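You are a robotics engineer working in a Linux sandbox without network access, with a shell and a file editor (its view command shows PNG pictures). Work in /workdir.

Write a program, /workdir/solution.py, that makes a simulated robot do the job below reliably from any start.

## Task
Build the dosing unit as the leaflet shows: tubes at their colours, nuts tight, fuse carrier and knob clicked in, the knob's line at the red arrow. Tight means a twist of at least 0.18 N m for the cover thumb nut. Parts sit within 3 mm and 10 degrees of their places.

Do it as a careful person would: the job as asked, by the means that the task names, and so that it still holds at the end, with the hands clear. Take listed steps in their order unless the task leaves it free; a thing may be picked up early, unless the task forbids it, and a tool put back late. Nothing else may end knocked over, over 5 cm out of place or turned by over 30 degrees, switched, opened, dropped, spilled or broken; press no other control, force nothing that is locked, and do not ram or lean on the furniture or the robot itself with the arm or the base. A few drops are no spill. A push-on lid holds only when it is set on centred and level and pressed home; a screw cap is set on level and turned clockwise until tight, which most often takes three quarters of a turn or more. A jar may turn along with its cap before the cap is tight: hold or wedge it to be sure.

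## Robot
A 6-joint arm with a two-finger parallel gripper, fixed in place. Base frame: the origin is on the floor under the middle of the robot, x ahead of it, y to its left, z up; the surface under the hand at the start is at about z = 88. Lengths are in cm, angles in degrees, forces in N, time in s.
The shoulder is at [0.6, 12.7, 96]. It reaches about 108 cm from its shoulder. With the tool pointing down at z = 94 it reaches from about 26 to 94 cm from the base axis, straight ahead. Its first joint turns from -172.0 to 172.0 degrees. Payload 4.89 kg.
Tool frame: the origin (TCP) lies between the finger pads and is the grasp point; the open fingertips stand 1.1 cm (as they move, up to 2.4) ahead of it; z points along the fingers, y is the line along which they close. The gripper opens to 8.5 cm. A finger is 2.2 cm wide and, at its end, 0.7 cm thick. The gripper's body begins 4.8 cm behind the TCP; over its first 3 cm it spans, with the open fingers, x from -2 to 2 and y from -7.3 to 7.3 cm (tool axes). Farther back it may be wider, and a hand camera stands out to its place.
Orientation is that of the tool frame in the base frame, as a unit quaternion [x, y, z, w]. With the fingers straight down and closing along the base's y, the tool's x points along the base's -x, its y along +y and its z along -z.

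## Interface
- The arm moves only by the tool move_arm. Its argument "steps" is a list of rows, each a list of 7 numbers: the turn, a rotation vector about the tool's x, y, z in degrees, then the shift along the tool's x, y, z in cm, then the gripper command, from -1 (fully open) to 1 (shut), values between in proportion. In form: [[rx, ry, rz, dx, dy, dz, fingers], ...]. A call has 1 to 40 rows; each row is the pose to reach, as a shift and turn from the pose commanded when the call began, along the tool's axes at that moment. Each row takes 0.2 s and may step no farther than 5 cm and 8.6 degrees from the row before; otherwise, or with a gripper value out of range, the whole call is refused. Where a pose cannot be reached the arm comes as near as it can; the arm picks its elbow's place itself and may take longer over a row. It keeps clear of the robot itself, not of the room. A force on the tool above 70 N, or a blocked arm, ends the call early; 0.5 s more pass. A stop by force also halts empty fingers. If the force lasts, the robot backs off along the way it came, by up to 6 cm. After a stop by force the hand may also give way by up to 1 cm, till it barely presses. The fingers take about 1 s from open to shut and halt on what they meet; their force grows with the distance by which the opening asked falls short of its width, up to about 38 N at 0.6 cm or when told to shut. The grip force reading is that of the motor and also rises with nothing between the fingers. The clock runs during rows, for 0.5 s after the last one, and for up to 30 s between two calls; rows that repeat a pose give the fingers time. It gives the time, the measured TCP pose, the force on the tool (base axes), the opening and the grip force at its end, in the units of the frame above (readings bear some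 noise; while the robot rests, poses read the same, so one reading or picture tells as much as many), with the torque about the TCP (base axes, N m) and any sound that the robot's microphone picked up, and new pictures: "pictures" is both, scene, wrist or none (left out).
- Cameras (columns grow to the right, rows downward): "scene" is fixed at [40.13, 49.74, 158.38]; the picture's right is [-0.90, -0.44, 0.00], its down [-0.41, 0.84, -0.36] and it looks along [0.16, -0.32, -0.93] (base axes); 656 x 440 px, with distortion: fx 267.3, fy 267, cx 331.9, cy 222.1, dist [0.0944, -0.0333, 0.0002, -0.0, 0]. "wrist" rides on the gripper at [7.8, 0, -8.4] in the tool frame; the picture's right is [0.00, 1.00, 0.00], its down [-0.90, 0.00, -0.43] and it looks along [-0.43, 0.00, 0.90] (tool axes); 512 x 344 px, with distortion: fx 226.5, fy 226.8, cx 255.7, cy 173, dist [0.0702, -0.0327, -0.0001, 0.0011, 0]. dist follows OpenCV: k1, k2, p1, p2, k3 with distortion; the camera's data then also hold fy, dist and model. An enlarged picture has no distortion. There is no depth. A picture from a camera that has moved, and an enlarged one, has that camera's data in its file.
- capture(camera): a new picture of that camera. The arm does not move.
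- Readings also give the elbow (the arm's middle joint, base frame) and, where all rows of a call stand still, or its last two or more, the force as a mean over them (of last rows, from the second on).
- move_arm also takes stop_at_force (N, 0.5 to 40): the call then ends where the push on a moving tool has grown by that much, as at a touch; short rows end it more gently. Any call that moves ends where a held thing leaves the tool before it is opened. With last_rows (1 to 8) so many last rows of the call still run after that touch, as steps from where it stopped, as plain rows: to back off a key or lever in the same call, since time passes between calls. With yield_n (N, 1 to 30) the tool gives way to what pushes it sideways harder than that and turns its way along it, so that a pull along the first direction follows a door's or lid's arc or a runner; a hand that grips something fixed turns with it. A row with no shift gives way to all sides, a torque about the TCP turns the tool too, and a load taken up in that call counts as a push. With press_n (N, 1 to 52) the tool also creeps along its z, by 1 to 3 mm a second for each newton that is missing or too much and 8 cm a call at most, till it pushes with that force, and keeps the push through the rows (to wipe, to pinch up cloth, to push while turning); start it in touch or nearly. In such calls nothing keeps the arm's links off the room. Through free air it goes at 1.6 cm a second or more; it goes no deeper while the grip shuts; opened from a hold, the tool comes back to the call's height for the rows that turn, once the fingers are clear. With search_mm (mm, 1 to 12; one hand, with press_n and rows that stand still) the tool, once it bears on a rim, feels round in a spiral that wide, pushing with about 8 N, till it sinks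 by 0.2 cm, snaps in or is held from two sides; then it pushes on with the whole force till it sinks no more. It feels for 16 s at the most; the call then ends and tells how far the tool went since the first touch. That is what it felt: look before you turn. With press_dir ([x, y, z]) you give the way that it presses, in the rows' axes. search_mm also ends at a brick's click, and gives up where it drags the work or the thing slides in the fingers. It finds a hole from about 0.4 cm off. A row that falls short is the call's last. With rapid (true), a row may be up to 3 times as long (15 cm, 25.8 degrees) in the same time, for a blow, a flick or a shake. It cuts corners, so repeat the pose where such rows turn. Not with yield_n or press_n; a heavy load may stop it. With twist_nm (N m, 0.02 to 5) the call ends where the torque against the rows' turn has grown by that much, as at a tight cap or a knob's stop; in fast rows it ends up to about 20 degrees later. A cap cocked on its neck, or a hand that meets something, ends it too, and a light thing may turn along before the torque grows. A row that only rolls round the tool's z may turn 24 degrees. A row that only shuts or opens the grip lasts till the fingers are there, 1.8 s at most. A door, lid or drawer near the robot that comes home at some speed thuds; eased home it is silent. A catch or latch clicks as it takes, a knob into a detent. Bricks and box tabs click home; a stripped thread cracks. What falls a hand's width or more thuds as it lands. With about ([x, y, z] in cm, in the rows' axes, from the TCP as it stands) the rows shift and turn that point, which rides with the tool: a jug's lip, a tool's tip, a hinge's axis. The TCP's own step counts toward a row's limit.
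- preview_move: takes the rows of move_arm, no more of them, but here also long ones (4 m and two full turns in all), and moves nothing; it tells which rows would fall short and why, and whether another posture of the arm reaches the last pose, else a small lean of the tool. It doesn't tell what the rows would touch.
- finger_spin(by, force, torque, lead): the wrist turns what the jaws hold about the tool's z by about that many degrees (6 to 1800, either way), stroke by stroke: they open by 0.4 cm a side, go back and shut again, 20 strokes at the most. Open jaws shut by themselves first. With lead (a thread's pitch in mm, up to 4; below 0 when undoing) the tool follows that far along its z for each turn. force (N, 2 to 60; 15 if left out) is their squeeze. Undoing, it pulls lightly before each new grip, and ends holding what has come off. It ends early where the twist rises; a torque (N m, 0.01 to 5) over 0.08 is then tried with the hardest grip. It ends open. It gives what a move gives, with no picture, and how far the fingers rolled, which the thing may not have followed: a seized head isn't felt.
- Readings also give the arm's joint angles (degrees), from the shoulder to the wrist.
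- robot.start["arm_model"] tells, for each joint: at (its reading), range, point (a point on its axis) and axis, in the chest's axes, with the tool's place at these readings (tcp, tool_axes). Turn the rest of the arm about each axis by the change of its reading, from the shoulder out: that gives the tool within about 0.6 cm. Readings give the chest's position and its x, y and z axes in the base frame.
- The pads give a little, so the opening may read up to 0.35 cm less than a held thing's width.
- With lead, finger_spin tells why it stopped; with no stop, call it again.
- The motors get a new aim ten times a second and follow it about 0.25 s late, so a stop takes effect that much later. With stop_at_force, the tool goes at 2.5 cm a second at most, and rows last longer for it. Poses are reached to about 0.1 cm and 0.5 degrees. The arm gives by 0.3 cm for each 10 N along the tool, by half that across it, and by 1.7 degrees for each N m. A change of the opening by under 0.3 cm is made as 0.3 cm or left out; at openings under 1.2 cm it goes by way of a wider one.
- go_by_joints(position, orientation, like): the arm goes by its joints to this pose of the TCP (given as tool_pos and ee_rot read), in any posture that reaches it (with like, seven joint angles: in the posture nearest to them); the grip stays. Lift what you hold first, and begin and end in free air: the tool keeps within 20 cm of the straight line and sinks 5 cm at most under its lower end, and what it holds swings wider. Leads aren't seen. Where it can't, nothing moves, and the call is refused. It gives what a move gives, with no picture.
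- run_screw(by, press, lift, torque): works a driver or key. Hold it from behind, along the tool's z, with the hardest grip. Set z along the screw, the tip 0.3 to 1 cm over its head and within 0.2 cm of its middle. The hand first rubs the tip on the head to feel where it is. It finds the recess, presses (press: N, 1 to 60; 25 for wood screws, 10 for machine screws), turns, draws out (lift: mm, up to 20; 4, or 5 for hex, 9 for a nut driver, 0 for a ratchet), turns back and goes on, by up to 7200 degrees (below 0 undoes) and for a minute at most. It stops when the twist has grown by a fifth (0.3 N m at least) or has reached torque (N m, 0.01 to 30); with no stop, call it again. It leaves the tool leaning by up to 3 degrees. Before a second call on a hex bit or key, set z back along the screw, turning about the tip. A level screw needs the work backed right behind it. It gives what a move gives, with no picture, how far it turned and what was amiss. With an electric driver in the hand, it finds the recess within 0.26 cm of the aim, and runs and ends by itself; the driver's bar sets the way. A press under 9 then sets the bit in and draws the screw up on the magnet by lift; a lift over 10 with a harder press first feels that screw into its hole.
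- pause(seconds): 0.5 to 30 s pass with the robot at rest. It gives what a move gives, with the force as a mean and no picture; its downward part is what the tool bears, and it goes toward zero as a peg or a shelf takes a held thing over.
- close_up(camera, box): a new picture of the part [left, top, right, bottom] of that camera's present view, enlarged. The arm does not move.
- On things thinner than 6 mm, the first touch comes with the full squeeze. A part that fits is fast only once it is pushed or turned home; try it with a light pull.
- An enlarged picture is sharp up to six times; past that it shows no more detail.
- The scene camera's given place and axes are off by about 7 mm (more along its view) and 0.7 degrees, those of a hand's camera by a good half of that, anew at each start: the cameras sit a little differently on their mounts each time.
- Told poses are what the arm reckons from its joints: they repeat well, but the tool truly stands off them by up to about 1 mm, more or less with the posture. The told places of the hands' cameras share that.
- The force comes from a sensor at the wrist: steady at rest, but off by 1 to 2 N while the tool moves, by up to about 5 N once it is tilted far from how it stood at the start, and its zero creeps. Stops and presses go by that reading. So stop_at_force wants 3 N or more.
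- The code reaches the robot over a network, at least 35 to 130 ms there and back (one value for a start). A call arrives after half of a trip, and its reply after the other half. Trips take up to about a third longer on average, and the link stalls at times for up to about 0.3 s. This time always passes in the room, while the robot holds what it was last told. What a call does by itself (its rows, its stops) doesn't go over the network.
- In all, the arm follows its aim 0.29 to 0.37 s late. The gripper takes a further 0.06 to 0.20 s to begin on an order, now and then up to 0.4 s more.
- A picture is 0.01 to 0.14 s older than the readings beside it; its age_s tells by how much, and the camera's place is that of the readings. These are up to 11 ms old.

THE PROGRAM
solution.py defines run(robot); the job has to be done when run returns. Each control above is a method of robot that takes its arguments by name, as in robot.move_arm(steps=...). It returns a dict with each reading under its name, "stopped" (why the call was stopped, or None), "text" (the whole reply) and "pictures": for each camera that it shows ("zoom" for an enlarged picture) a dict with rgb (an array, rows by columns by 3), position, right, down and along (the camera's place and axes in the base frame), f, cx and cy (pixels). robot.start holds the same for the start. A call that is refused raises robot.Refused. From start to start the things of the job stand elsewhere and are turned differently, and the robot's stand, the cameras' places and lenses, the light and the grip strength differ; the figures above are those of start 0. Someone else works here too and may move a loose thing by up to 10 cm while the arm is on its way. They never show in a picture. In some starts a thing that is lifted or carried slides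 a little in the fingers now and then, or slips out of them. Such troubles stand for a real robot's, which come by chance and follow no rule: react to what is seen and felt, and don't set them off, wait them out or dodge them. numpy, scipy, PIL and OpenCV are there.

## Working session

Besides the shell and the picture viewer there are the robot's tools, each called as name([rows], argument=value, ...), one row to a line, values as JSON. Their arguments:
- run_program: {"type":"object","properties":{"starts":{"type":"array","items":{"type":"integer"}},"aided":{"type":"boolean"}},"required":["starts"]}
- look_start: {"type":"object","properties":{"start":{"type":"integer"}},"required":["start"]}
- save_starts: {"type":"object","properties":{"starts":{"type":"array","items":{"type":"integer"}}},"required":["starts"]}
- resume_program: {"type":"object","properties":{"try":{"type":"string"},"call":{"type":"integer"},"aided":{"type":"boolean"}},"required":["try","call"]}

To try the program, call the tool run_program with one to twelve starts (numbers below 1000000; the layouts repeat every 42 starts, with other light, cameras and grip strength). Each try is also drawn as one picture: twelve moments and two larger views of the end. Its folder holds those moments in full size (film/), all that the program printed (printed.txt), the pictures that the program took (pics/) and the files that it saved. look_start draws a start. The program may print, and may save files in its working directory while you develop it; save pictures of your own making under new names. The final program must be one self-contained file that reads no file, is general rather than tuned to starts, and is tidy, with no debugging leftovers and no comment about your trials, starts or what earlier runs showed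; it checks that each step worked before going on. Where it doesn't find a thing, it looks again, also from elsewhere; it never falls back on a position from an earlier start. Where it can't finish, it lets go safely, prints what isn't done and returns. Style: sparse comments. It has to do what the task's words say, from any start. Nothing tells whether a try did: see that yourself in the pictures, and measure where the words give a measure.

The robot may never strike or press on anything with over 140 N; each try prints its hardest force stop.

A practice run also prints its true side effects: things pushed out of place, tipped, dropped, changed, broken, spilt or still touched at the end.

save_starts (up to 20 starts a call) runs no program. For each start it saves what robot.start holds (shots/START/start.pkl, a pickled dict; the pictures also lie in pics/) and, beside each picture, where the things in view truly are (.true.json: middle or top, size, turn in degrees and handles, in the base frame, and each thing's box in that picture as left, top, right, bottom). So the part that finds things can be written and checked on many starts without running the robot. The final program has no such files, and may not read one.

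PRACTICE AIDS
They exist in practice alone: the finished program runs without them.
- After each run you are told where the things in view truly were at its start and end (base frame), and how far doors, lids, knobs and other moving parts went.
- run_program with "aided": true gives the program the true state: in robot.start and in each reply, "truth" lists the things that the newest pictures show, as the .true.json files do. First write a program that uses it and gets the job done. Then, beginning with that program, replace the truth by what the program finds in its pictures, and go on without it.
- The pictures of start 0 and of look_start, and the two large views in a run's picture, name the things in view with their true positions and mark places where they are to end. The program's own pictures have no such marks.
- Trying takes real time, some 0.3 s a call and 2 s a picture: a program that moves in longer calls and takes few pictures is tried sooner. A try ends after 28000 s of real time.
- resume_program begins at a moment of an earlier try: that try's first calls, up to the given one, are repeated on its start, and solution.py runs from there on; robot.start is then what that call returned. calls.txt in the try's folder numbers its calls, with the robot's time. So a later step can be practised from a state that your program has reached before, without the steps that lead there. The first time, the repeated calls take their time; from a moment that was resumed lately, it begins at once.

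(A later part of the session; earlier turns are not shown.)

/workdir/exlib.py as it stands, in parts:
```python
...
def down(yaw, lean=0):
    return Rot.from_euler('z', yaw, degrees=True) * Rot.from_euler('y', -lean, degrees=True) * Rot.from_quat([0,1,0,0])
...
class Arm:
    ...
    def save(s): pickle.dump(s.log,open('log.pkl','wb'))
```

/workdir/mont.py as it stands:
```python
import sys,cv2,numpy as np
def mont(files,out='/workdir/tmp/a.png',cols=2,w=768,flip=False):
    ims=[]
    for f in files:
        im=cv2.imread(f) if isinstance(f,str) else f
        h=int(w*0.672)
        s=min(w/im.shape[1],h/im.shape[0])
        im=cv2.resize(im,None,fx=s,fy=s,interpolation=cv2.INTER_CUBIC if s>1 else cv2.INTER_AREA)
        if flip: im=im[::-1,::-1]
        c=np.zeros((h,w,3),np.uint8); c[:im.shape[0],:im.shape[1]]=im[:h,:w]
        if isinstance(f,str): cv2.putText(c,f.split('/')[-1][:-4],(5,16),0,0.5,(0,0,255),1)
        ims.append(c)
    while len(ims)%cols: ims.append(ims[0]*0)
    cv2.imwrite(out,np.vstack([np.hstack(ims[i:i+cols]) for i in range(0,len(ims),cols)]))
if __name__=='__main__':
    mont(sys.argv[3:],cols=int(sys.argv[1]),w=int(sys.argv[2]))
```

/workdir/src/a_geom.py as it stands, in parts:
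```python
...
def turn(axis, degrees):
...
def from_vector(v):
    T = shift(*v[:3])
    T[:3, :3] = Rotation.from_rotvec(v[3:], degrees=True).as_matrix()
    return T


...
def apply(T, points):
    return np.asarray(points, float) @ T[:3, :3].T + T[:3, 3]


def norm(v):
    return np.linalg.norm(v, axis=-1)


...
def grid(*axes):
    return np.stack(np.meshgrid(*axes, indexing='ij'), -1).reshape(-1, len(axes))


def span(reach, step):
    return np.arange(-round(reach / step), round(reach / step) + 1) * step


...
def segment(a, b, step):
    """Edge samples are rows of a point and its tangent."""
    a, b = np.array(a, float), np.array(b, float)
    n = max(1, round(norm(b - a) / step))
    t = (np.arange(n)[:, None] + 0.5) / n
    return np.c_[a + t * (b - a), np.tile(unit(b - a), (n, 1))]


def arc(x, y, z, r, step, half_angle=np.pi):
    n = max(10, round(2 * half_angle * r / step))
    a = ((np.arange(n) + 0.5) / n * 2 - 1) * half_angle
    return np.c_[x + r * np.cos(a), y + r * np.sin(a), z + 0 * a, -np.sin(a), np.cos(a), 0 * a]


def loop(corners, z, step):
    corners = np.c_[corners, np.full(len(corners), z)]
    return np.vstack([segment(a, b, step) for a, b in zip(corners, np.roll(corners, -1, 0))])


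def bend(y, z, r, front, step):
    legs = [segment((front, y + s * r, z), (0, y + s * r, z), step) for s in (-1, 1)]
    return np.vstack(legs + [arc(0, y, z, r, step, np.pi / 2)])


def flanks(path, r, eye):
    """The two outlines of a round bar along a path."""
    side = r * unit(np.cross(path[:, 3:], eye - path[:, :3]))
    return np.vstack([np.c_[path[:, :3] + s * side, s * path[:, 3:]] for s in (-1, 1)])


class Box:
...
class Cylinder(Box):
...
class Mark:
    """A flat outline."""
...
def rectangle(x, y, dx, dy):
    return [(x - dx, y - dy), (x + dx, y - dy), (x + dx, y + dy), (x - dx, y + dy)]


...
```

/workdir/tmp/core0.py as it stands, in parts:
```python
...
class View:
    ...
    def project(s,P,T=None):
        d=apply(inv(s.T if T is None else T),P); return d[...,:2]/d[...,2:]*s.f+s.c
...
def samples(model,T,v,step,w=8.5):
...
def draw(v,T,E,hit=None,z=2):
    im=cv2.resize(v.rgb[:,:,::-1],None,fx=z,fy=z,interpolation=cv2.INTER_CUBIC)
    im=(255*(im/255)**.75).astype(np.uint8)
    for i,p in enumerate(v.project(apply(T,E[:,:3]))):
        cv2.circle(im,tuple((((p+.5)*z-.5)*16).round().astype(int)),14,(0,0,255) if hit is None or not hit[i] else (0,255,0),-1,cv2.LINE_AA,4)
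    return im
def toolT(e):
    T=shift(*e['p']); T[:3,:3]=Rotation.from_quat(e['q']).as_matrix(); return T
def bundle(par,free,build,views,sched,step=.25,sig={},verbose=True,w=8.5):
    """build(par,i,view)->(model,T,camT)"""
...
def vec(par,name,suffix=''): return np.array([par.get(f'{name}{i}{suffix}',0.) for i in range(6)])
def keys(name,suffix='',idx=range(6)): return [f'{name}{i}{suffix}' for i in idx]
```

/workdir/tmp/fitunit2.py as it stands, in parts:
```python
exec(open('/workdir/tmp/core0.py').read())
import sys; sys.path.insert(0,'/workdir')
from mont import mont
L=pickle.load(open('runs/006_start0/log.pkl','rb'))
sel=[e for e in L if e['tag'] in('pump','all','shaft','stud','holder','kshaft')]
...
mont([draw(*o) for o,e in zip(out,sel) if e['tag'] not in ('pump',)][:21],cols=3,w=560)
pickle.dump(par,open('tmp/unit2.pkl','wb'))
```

View /workdir/tmp/a.png

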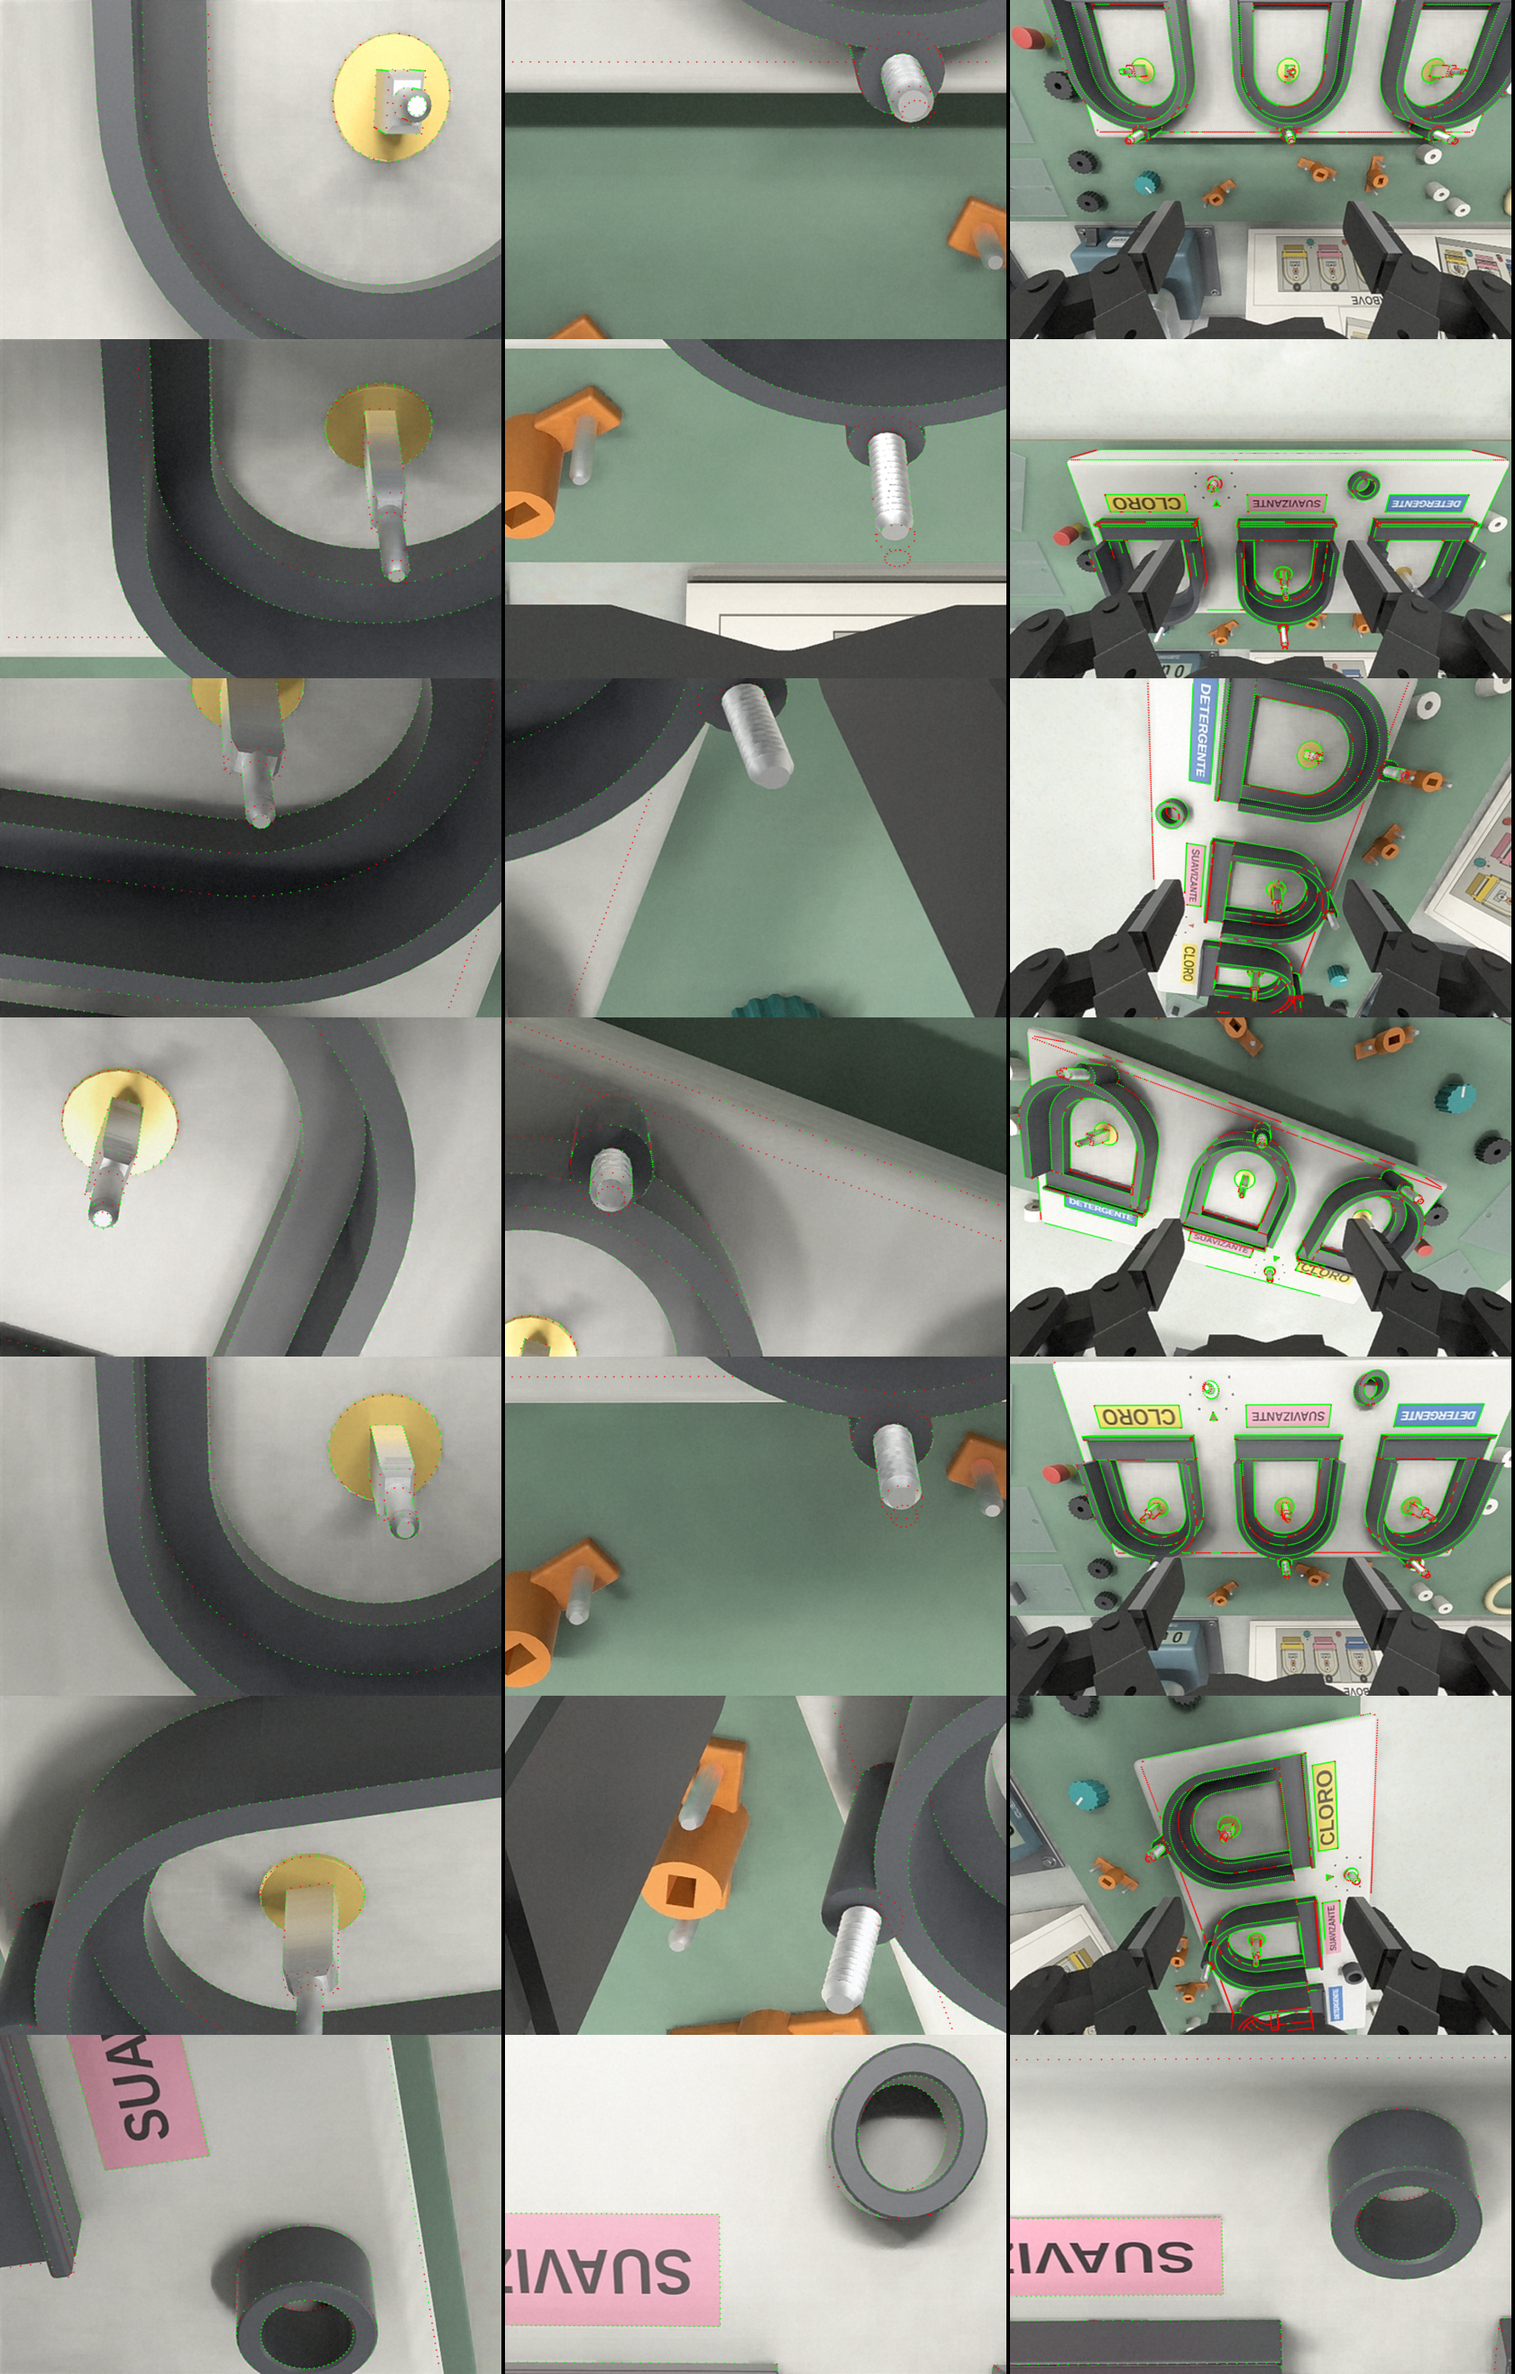

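```bash
cd /workdir; cat >> src/a_geom.py <<'EOF'


class Knurl(Cylinder):
    def __init__(self, r, root, teeth, z, bore=0.0, duty=(0.125, 0.375)):
        super().__init__(r, z, bore=bore)
        a = ((np.arange(teeth)[:, None] + [-duty[1], -duty[0], duty[0], duty[1]]) * 2 * np.pi / teeth).ravel()
        self.corners = np.tile([root, r, r, root], teeth)[:, None] * np.c_[np.cos(a), np.sin(a)]

    def edges(self, eye, step):
        low, high = self.lo[2], self.hi[2]
        near = high if eye[2] > (low + high) / 2 else low
        out = [loop(self.corners, near, step), flanks(segment((0, 0, low), (0, 0, high), step), self.r, eye)]
        return np.vstack(out + [arc(0, 0, near, self.bore, step / 3)] * bool(self.bore))


class Hose(Wall):
    def __init__(self, radius, r, front, z):
        super().__init__(0, (radius - r, radius + r), front, (z - r, z + r))
        self.radius, self.r, self.z = radius, r, z

    def holds(self, points):
        d = np.hypot(np.maximum(points[..., 0], 0), points[..., 1]) - self.radius
        return np.hypot(d, points[..., 2] - self.z) < self.r - 0.03

    def edges(self, eye, step):
        return flanks(bend(0, self.z, self.radius, self.lo[0], step), self.r, eye)


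class Ring(Mark):
    def __init__(self, r, z, at=(0, 0)):
        self.r, self.z, self.at = r, z, at

    def edges(self, eye, step):
        return arc(*self.at, self.z, self.r, step / 2)
EOF
cat > tmp/fitparts.py <<'EOF'
exec(open('/workdir/tmp/core0.py').read())
import sys; sys.path.insert(0,'/workdir')
from mont import mont
L=pickle.load(open('runs/006_start0/log.pkl','rb'))
U=pickle.load(open('tmp/unit2.pkl','rb')); M=from_vector(vec(U,'M'))
ims=[]
def go(tags,model,T,dims,yaw=0,step=.08,sched=[20,14,9,7,5,4,3,2,2],reach=.6,tfree=(0,1,2,5)):
    views=[View(e['pic'],toolT(e) if 'all' in tags else None) for e in L if e['tag'] in tags]
    par=dict(zip(keys('T'),T),**dims)
    for v in views: v.T=v.told@M
    if reach:
        c=grid(span(reach,.1),span(reach,.1),[0],[0],[0],span(yaw,3)); sc=np.zeros(len(c))
        for v in views:
            E,ok,_=samples(model(par),from_vector(np.array(T,float)),v,.15); g=cv2.GaussianBlur(np.sqrt(np.hypot(norm(v.gx),norm(v.gy))),(0,0),3)
            for i,d in enumerate(c):
                uv=v.project(apply(from_vector(T+d),E[ok,:3])).astype(np.float32); sc[i]+=cv2.remap(g,uv[None],None,cv2.INTER_LINEAR).mean()
        par.update(zip(keys('T'),T+c[sc.argmax()]))
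    vk=[k for i in range(len(views)) for k in keys('V',f'@{i}',(0,1))]
    for k in vk: par[k]=0
    sig={k:.015 for k in vk}; sig.update({k:.05 for k in dims})
    print(tags)
    par,out=bundle(par,keys('T',idx=tfree)+list(dims)+vk,lambda p,i,v:(model(p),from_vector(vec(p,'T')),v.told@M@from_vector(vec(p,'V',f'@{i}'))),views,sched,sig=sig,step=step)
    ims.extend(draw(*o) for o in out[:3])
go(['stud'],lambda p:[Cylinder(p['sr'],(2.6,p['sz']),(p['sx'],0)),Ring(p['tr'],p['tz'],(p['sx'],0))],vec(U,'T'),dict(sr=.3,sz=3.95,sx=4.6,tr=.2,tz=4.1),reach=0,tfree=())
go(['all'],lambda p:[Box((p['x0'],p['x1']),(-p['y'],p['y']),(-p['h'],0),p['f'])],vec(U,'T'),dict(x0=-11.4,x1=5.6,y=17.6,h=4,f=.4),reach=0,tfree=(),step=.5,sched=[5,4,3,2,2])
ims.clear()
Z=89.4
go(['fuse'],lambda p:[Cylinder(p['r0'],(0,p['z0'])),Cylinder(p['r1'],(p['z0'],p['z1']))],np.array([65,-10.2,Z,0,0,0]),dict(r0=.62,z0=1.3,r1=.8,z1=2.6))
go(['nut'],lambda p:[Knurl(p['r'],p['root'],20,(0,1.4),p['b'],(p['d0'],p['d1']))],np.array([70,-10.1,Z,0,0,24]),dict(r=1.25,root=1.15,b=.31,d0=.125,d1=.375),yaw=9)
go(['knob'],lambda p:[Knurl(p['r'],p['root'],16,(0,p['h']),0,(p['d0'],p['d1'])),Mark(apply(turn('z',p['a']*50),np.c_[rectangle(p['lx'],0,p['ll'],p['lw']),np.zeros(4)])[:,:2],p['h']),Mark(Knurl(p['r'],p['root'],16,(0,1),0,(p['d0'],p['d1'])).corners,0)],np.array([80.5,-3.8,Z,0,0,30]),dict(r=1.2,root=1.08,h=1.8,d0=.125,d1=.375,lx=.62,ll=.4,lw=.08,a=0),yaw=12)
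go(['cover'],lambda p:[Box((p['x0'],p['x1']),(-p['y'],p['y']),(0,p['t']),clear=True),Box((p['hx0'],p['hx1']),(-p['hy'],p['hy']),(p['t']-.1,p['hz']),p['f'])]+[Ring(p['r0'],z) for z in (0,p['t'])]+[Ring(p['r1'],z,(p['sx'],0)) for z in (0,p['t'])],np.array([72,-21.6,Z,0,0,90]),dict(x0=-3.9,x1=5.5,y=4.2,t=.3,hx0=-2.7,hx1=-1.5,hy=1.6,hz=1.7,f=.15,r0=.27,r1=.37,sx=4.6),step=.15)
go(['rotor'],lambda p:[Cylinder(p['r'],(0,p['h'])),Mark(rectangle(0,0,p['hx'],p['hy']),p['h'])]+[m for s in (-1,1) for m in (Box((s*.5,s*p['ax']),(-p['ay'],p['ay']),(0,p['az']),p['f']),Cylinder(p['pr'],(p['az'],p['pz']),(s*p['px'],0)),Ring(p['tr'],p['tz'],(s*p['px'],0)))],np.array([82.7,4.4,Z,0,0,126]),dict(r=.8,h=2,hx=.43,hy=.28,ax=2.4,ay=.55,az=.3,f=.08,pr=.22,pz=1.8,px=1.75,tr=.14,tz=2))
go(['roller'],lambda p:[Cylinder(p['r'],(0,p['h']),bore=p['b'])],np.array([64.7,34.5,Z,0,0,0]),dict(r=.88,h=1.7,b=.28))
go(['cart'],lambda p:[Hose(p['R'],p['r'],p['x1'],p['z']),Box((p['x0'],p['x1']),(-p['y'],p['y']),(0,p['h']),p['f'])],np.array([72,44.4,Z,0,0,-90]),dict(R=3.2,r=.45,x1=-4.5,x0=-5.9,z=.45,y=4,h=1.7,f=.15),step=.15)
mont(ims,cols=3,w=520)
EOF
time python3 tmp/fitparts.py
```

```text
['stud']
med 0.15 {'sr': 0.302, 'sz': 3.921, 'sx': 4.565, 'tr': 0.199, 'tz': 4.07}
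['all']
med 0.265 {'x0': -11.375, 'x1': 5.769, 'y': 17.599, 'h': 4.036, 'f': 0.486}
['fuse']
med 0.254 {'T0': 65.184, 'T1': -10.732, 'T2': 89.454, 'T5': 0.003, 'r0': 0.589, 'z0': 1.227, 'r1': 0.806, 'z1': 2.431}
['nut']
med 0.2 {'T0': 69.992, 'T1': -10.012, 'T2': 89.437, 'T5': 26.797, 'r': 1.292, 'root': 1.157, 'b': 0.318, 'd0': 0.102, 'd1': 0.358}
['knob']
med 0.322 {'T0': 80.982, 'T1': -3.835, 'T2': 89.53, 'T5': 30.914, 'r': 1.233, 'root': 1.094, 'h': 1.797, 'd0': 0.131, 'd1': 0.372, 'lx': 0.636, 'll': 0.41, 'lw': 0.091, 'a': 0.017}
['cover']
med 0.086 {'T0': 71.959, 'T1': -21.439, 'T2': 88.923, 'T5': 90.055, 'x0': -3.971, 'x1': 5.395, 'y': 4.188, 't': 0.003, 'hx0': -2.808, 'hx1': -1.656, 'hy': 1.594, 'hz': 1.524, 'f': 0.204, 'r0': 0.257, 'r1': 0.364, 'sx': 4.551}
['rotor']
med 0.275 {'T0': 82.663, 'T1': 4.468, 'T2': 89.218, 'T5': 126.174, 'r': 0.806, 'h': 2.047, 'hx': 0.42, 'hy': 0.274, 'ax': 2.327, 'ay': 0.586, 'az': 0.297, 'f': -0.034, 'pr': 0.245, 'pz': 1.796, 'px': 1.742, 'tr': 0.146, 'tz': 1.982}
['roller']
med 0.286 {'T0': 64.634, 'T1': 34.521, 'T2': 89.276, 'T5': -0.04, 'r': 0.871, 'h': 1.69, 'b': 0.274}
['cart']
med 0.299 {'T0': 71.928, 'T1': 44.554, 'T2': 88.69, 'T5': -89.971, 'R': 3.185, 'r': 0.438, 'x1': -4.449, 'x0': -5.838, 'z': 0.422, 'y': 3.993, 'h': 1.618, 'f': 0.081}
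real	0m6.740s
user	0m6.664s
sys	0m0.280s
```

View /workdir/tmp/a.png

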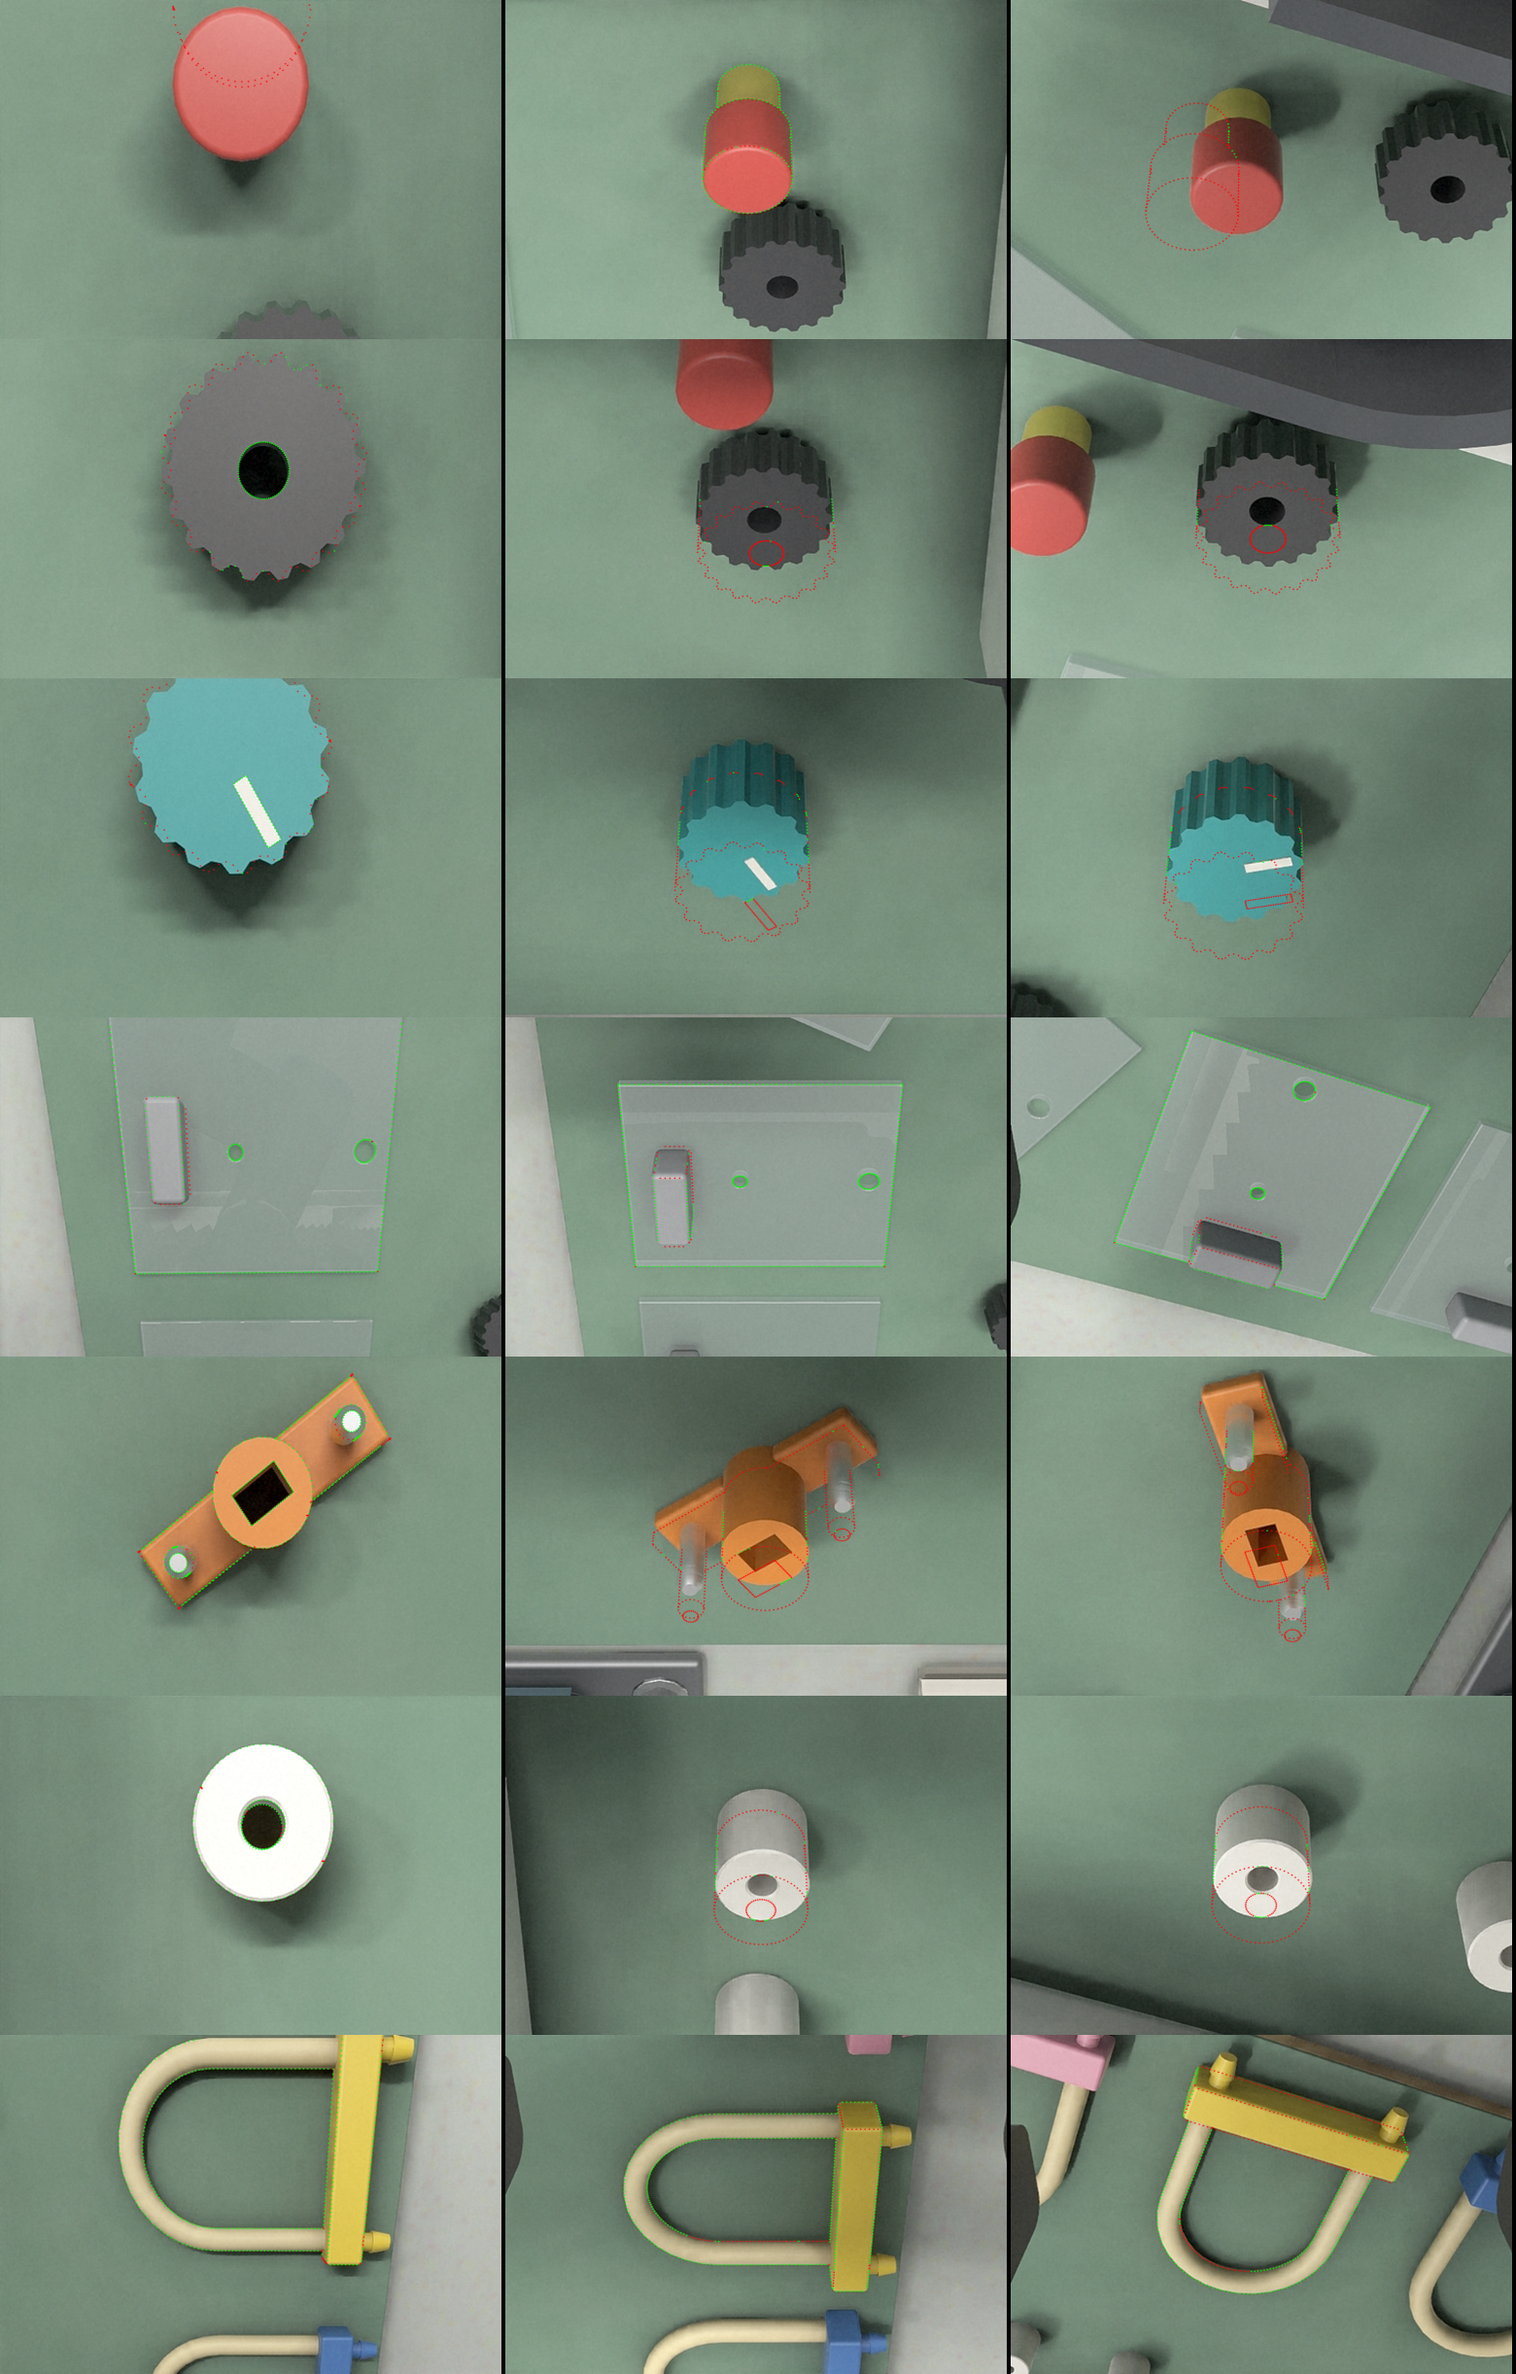

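```bash
cd /workdir; cat > tmp/polar.py <<'EOF'
exec(open('/workdir/tmp/core0.py').read())
L=pickle.load(open('runs/006_start0/log.pkl','rb'))
U=pickle.load(open('tmp/unit2.pkl','rb')); M=from_vector(vec(U,'M'))
for i,c in ((33,[69.99,-10.01,90.03]),(37,[80.98,-3.835,90.35])):
    v=View(L[i]['pic']); v.T=v.told@M
    a=np.arange(720)*np.pi/360; P=c+1.15*np.c_[np.cos(a),np.sin(a),0*a]
    g=cv2.remap(v.rgb[:,:,1].astype(np.float32),v.project(P).astype(np.float32)[None],None,cv2.INTER_LINEAR)[0]
    F=np.fft.rfft(g); k=8+abs(F[8:40]).argmax(); print(k,-np.degrees(np.angle(F[k]))/k,abs(F[10:26]).round())
EOF
python3 tmp/polar.py
```

```text
13 7.638312119704026 [ 56.  48.  83. 136.  14.  11.  39.  76.  70.  48.  95.  69.  76.   9.  55.  66.]
14 2.576857430594308 [ 704.  413. 1805.  751. 5656.  918. 1100.  589.  161.  270.   67.  318.  405.  186.  700.  164.]
```

```bash
cd /workdir; sed -i 's/v.rgb\[:,:,1\].astype(np.float32)/v.rgb[:,:,1].astype(np.float32)-v.rgb[:,:,0]/' tmp/polar.py; python3 tmp/polar.py
sed -i "s/^Z=89.4/Z=88.63/; s/\[65,-10.2,Z/[66,-10.7,Z/; s/p\['root'\],16/p['root'],14/g; s/p\['root'\],20/p['root'],18/; s/\[80.5,-3.8,Z/[81,-3.8,Z/; s/z0=1.3,r1=.8,z1=2.6/z0=1.2,r1=.83,z1=2.5/; s/r0=.62/r0=.6/; s/x0=-3.9,x1=5.5/x0=-4,x1=5.4/; s/hx0=-2.7,hx1=-1.5,hy=1.6/hx0=-2.8,hx1=-1.7,hy=1.5/" tmp/fitparts.py; python3 tmp/fitparts.py
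```

```text
34 -0.5976611305685604 [19. 53. 13. 49. 54. 20. 10. 76. 77. 45. 76. 15. 44. 40. 21. 12.]
14 2.576362337384905 [ 530.  350.  600. 3922. 6836. 1821.  456.  282.   67.  298.  124.  279.  167.   87.  185.  201.]
['stud']
med 0.15 {'sr': 0.302, 'sz': 3.921, 'sx': 4.565, 'tr': 0.199, 'tz': 4.07}
['all']
med 0.265 {'x0': -11.375, 'x1': 5.769, 'y': 17.599, 'h': 4.036, 'f': 0.486}
['fuse']
med 0.154 {'T0': 65.984, 'T1': -10.748, 'T2': 88.662, 'T5': 0.015, 'r0': 0.64, 'z0': 1.187, 'r1': 0.842, 'z1': 2.438}
['nut']
med 0.117 {'T0': 69.975, 'T1': -10.03, 'T2': 88.648, 'T5': 11.698, 'r': 1.323, 'root': 1.205, 'b': 0.33, 'd0': 0.142, 'd1': 0.369}
['knob']
med 0.253 {'T0': 80.972, 'T1': -3.825, 'T2': 88.645, 'T5': 28.346, 'r': 1.248, 'root': 1.136, 'h': 1.711, 'd0': 0.146, 'd1': 0.371, 'lx': 0.624, 'll': 0.431, 'lw': 0.097, 'a': 0.056}
['cover']
med 0.077 {'T0': 71.96, 'T1': -21.433, 'T2': 88.921, 'T5': 90.055, 'x0': -3.978, 'x1': 5.39, 'y': 4.188, 't': 0.004, 'hx0': -2.817, 'hx1': -1.695, 'hy': 1.583, 'hz': 1.466, 'f': 0.131, 'r0': 0.257, 'r1': 0.364, 'sx': 4.546}
['rotor']
med 0.136 {'T0': 82.655, 'T1': 4.467, 'T2': 88.696, 'T5': 126.176, 'r': 0.83, 'h': 1.977, 'hx': 0.434, 'hy': 0.284, 'ax': 2.394, 'ay': 0.602, 'az': 0.333, 'f': 0.059, 'pr': 0.252, 'pz': 1.742, 'px': 1.799, 'tr': 0.15, 'tz': 1.876}
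['roller']
med 0.091 {'T0': 64.639, 'T1': 34.549, 'T2': 88.695, 'T5': -0.034, 'r': 0.902, 'h': 1.621, 'b': 0.283}
['cart']
med 0.184 {'T0': 71.931, 'T1': 44.558, 'T2': 88.666, 'T5': -89.962, 'R': 3.188, 'r': 0.44, 'x1': -4.452, 'x0': -5.835, 'z': 0.434, 'y': 3.987, 'h': 1.635, 'f': 0.068}
```

View /workdir/tmp/a.png

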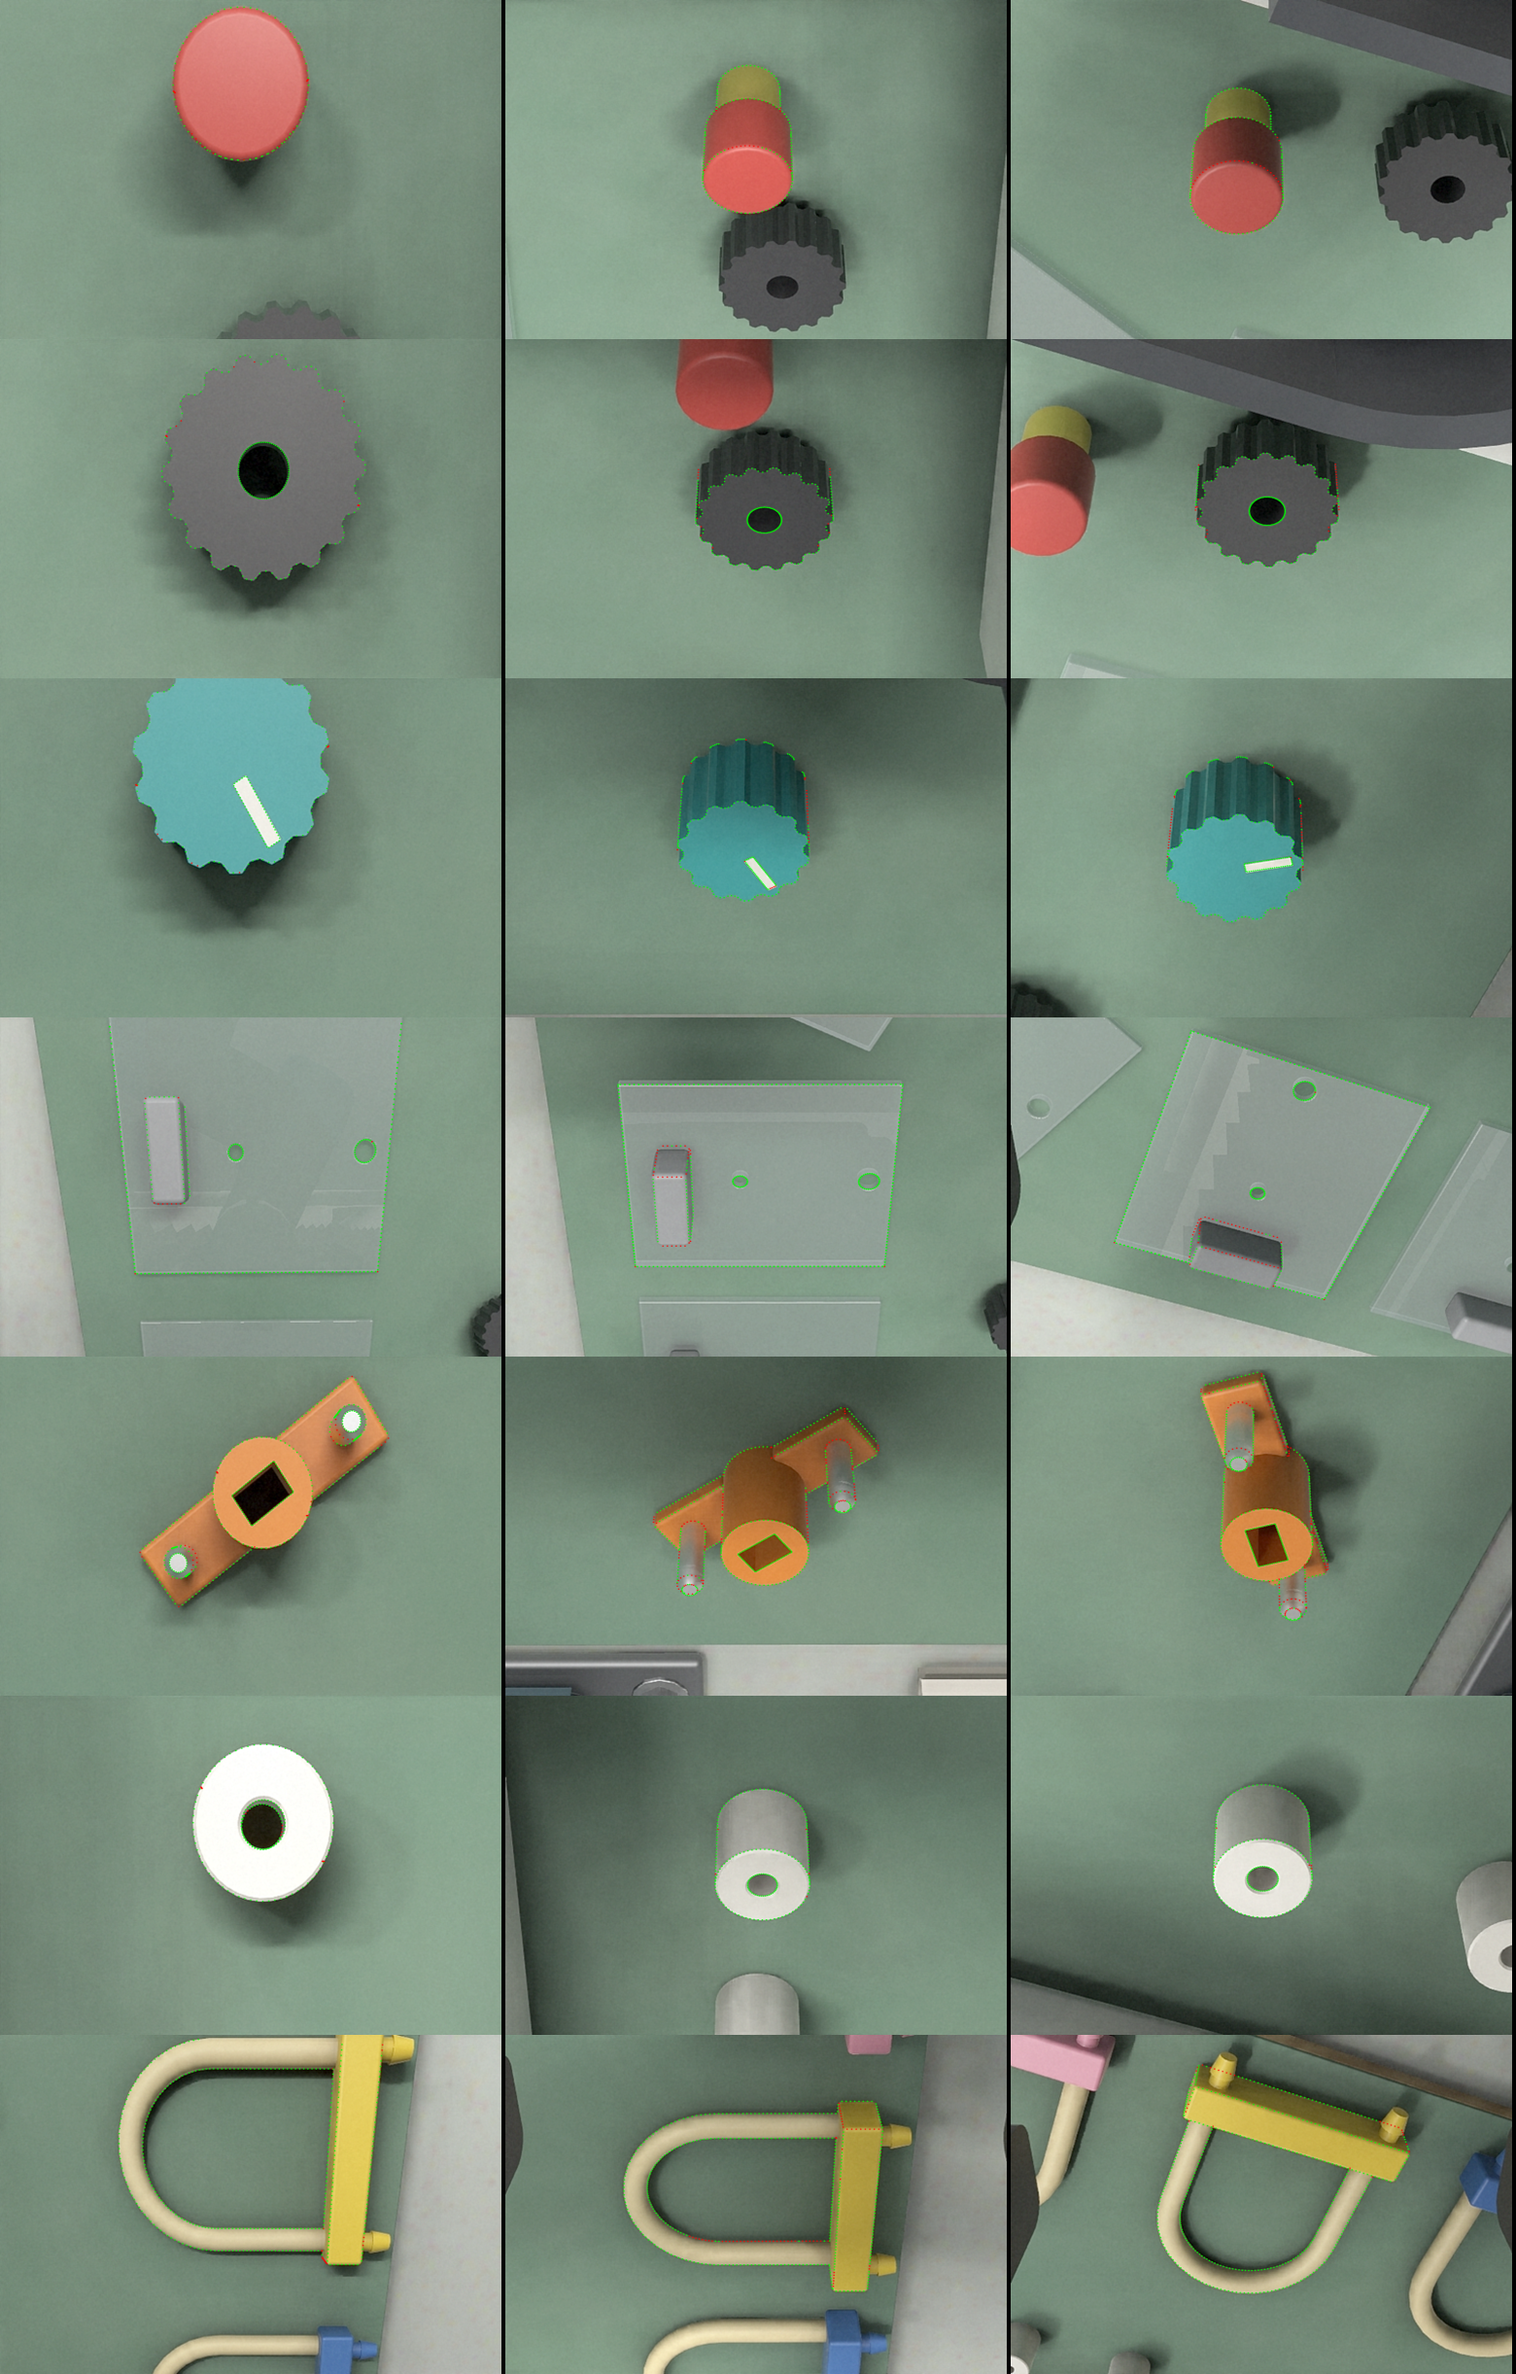

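```bash
cd /workdir && cat exlib.py > solution.py; cat >> solution.py <<'EOF'

def run(robot):
    a = Arm(robot)
    sc=robot.start['pictures']['scene']
    def rec(tag,r):
        a.log.append(dict(tag=tag,pic=r['pictures']['zoom'],p=a.p,q=a.R.as_quat(),j=a.last['joint angles'],w=a.last['gripper_width']))
    def scene(P,rad,tag):
        d=P-sc['position']; z=d@sc['along']; u=sc['f']*(d@sc['right'])/z+sc['cx']; v=sc['f']*(d@sc['down'])/z+sc['cy']; h=sc['f']*rad/z; w=h*1.49
        rec(tag,robot.close_up(camera='scene',box=[float(x) for x in (max(0,u-w),max(0,v-h),min(656,u+w),min(440,v+h))]))
    for yaw,lean,w in ((0,0,8.5),(90,0,8.5),(90,0,3),(-90,0,3),(0,60,3)):
        a.go([50,20,105],down(yaw,lean),w=w); a.go()
        scene(a.p+a.R.apply([0,0,-8]),14,'grip')
    a.go([42,-30,98],down(0),w=8.5)
    for w in (8.5,5,3,1.8,0):
        a.go(w=w); a.go()
        rec('fing',robot.close_up(camera='wrist',box=[120,150,392,333] if w>4 else [180,160,332,262]))
    a.go([55,0,106],down(0),w=8.5)
    for P,yaw,lean in (([62,12,107],0,30),([66,12,107],0,-20),([64,18,107],-90,30),([64,6,107],90,30),([76,-8,104],0,0),([80,-20,104],0,10),([80,-30,104],0,10),([76,-20,104],-45,0),([76,20,104],0,20),([76,45,104],0,20),([66,30,104],0,30)):
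        a.go(P,down(yaw,lean))
        rec('all',robot.close_up(camera='wrist',box=[0,0,512,344]))
    a.save()
EOF
```

```text
(no output)
```

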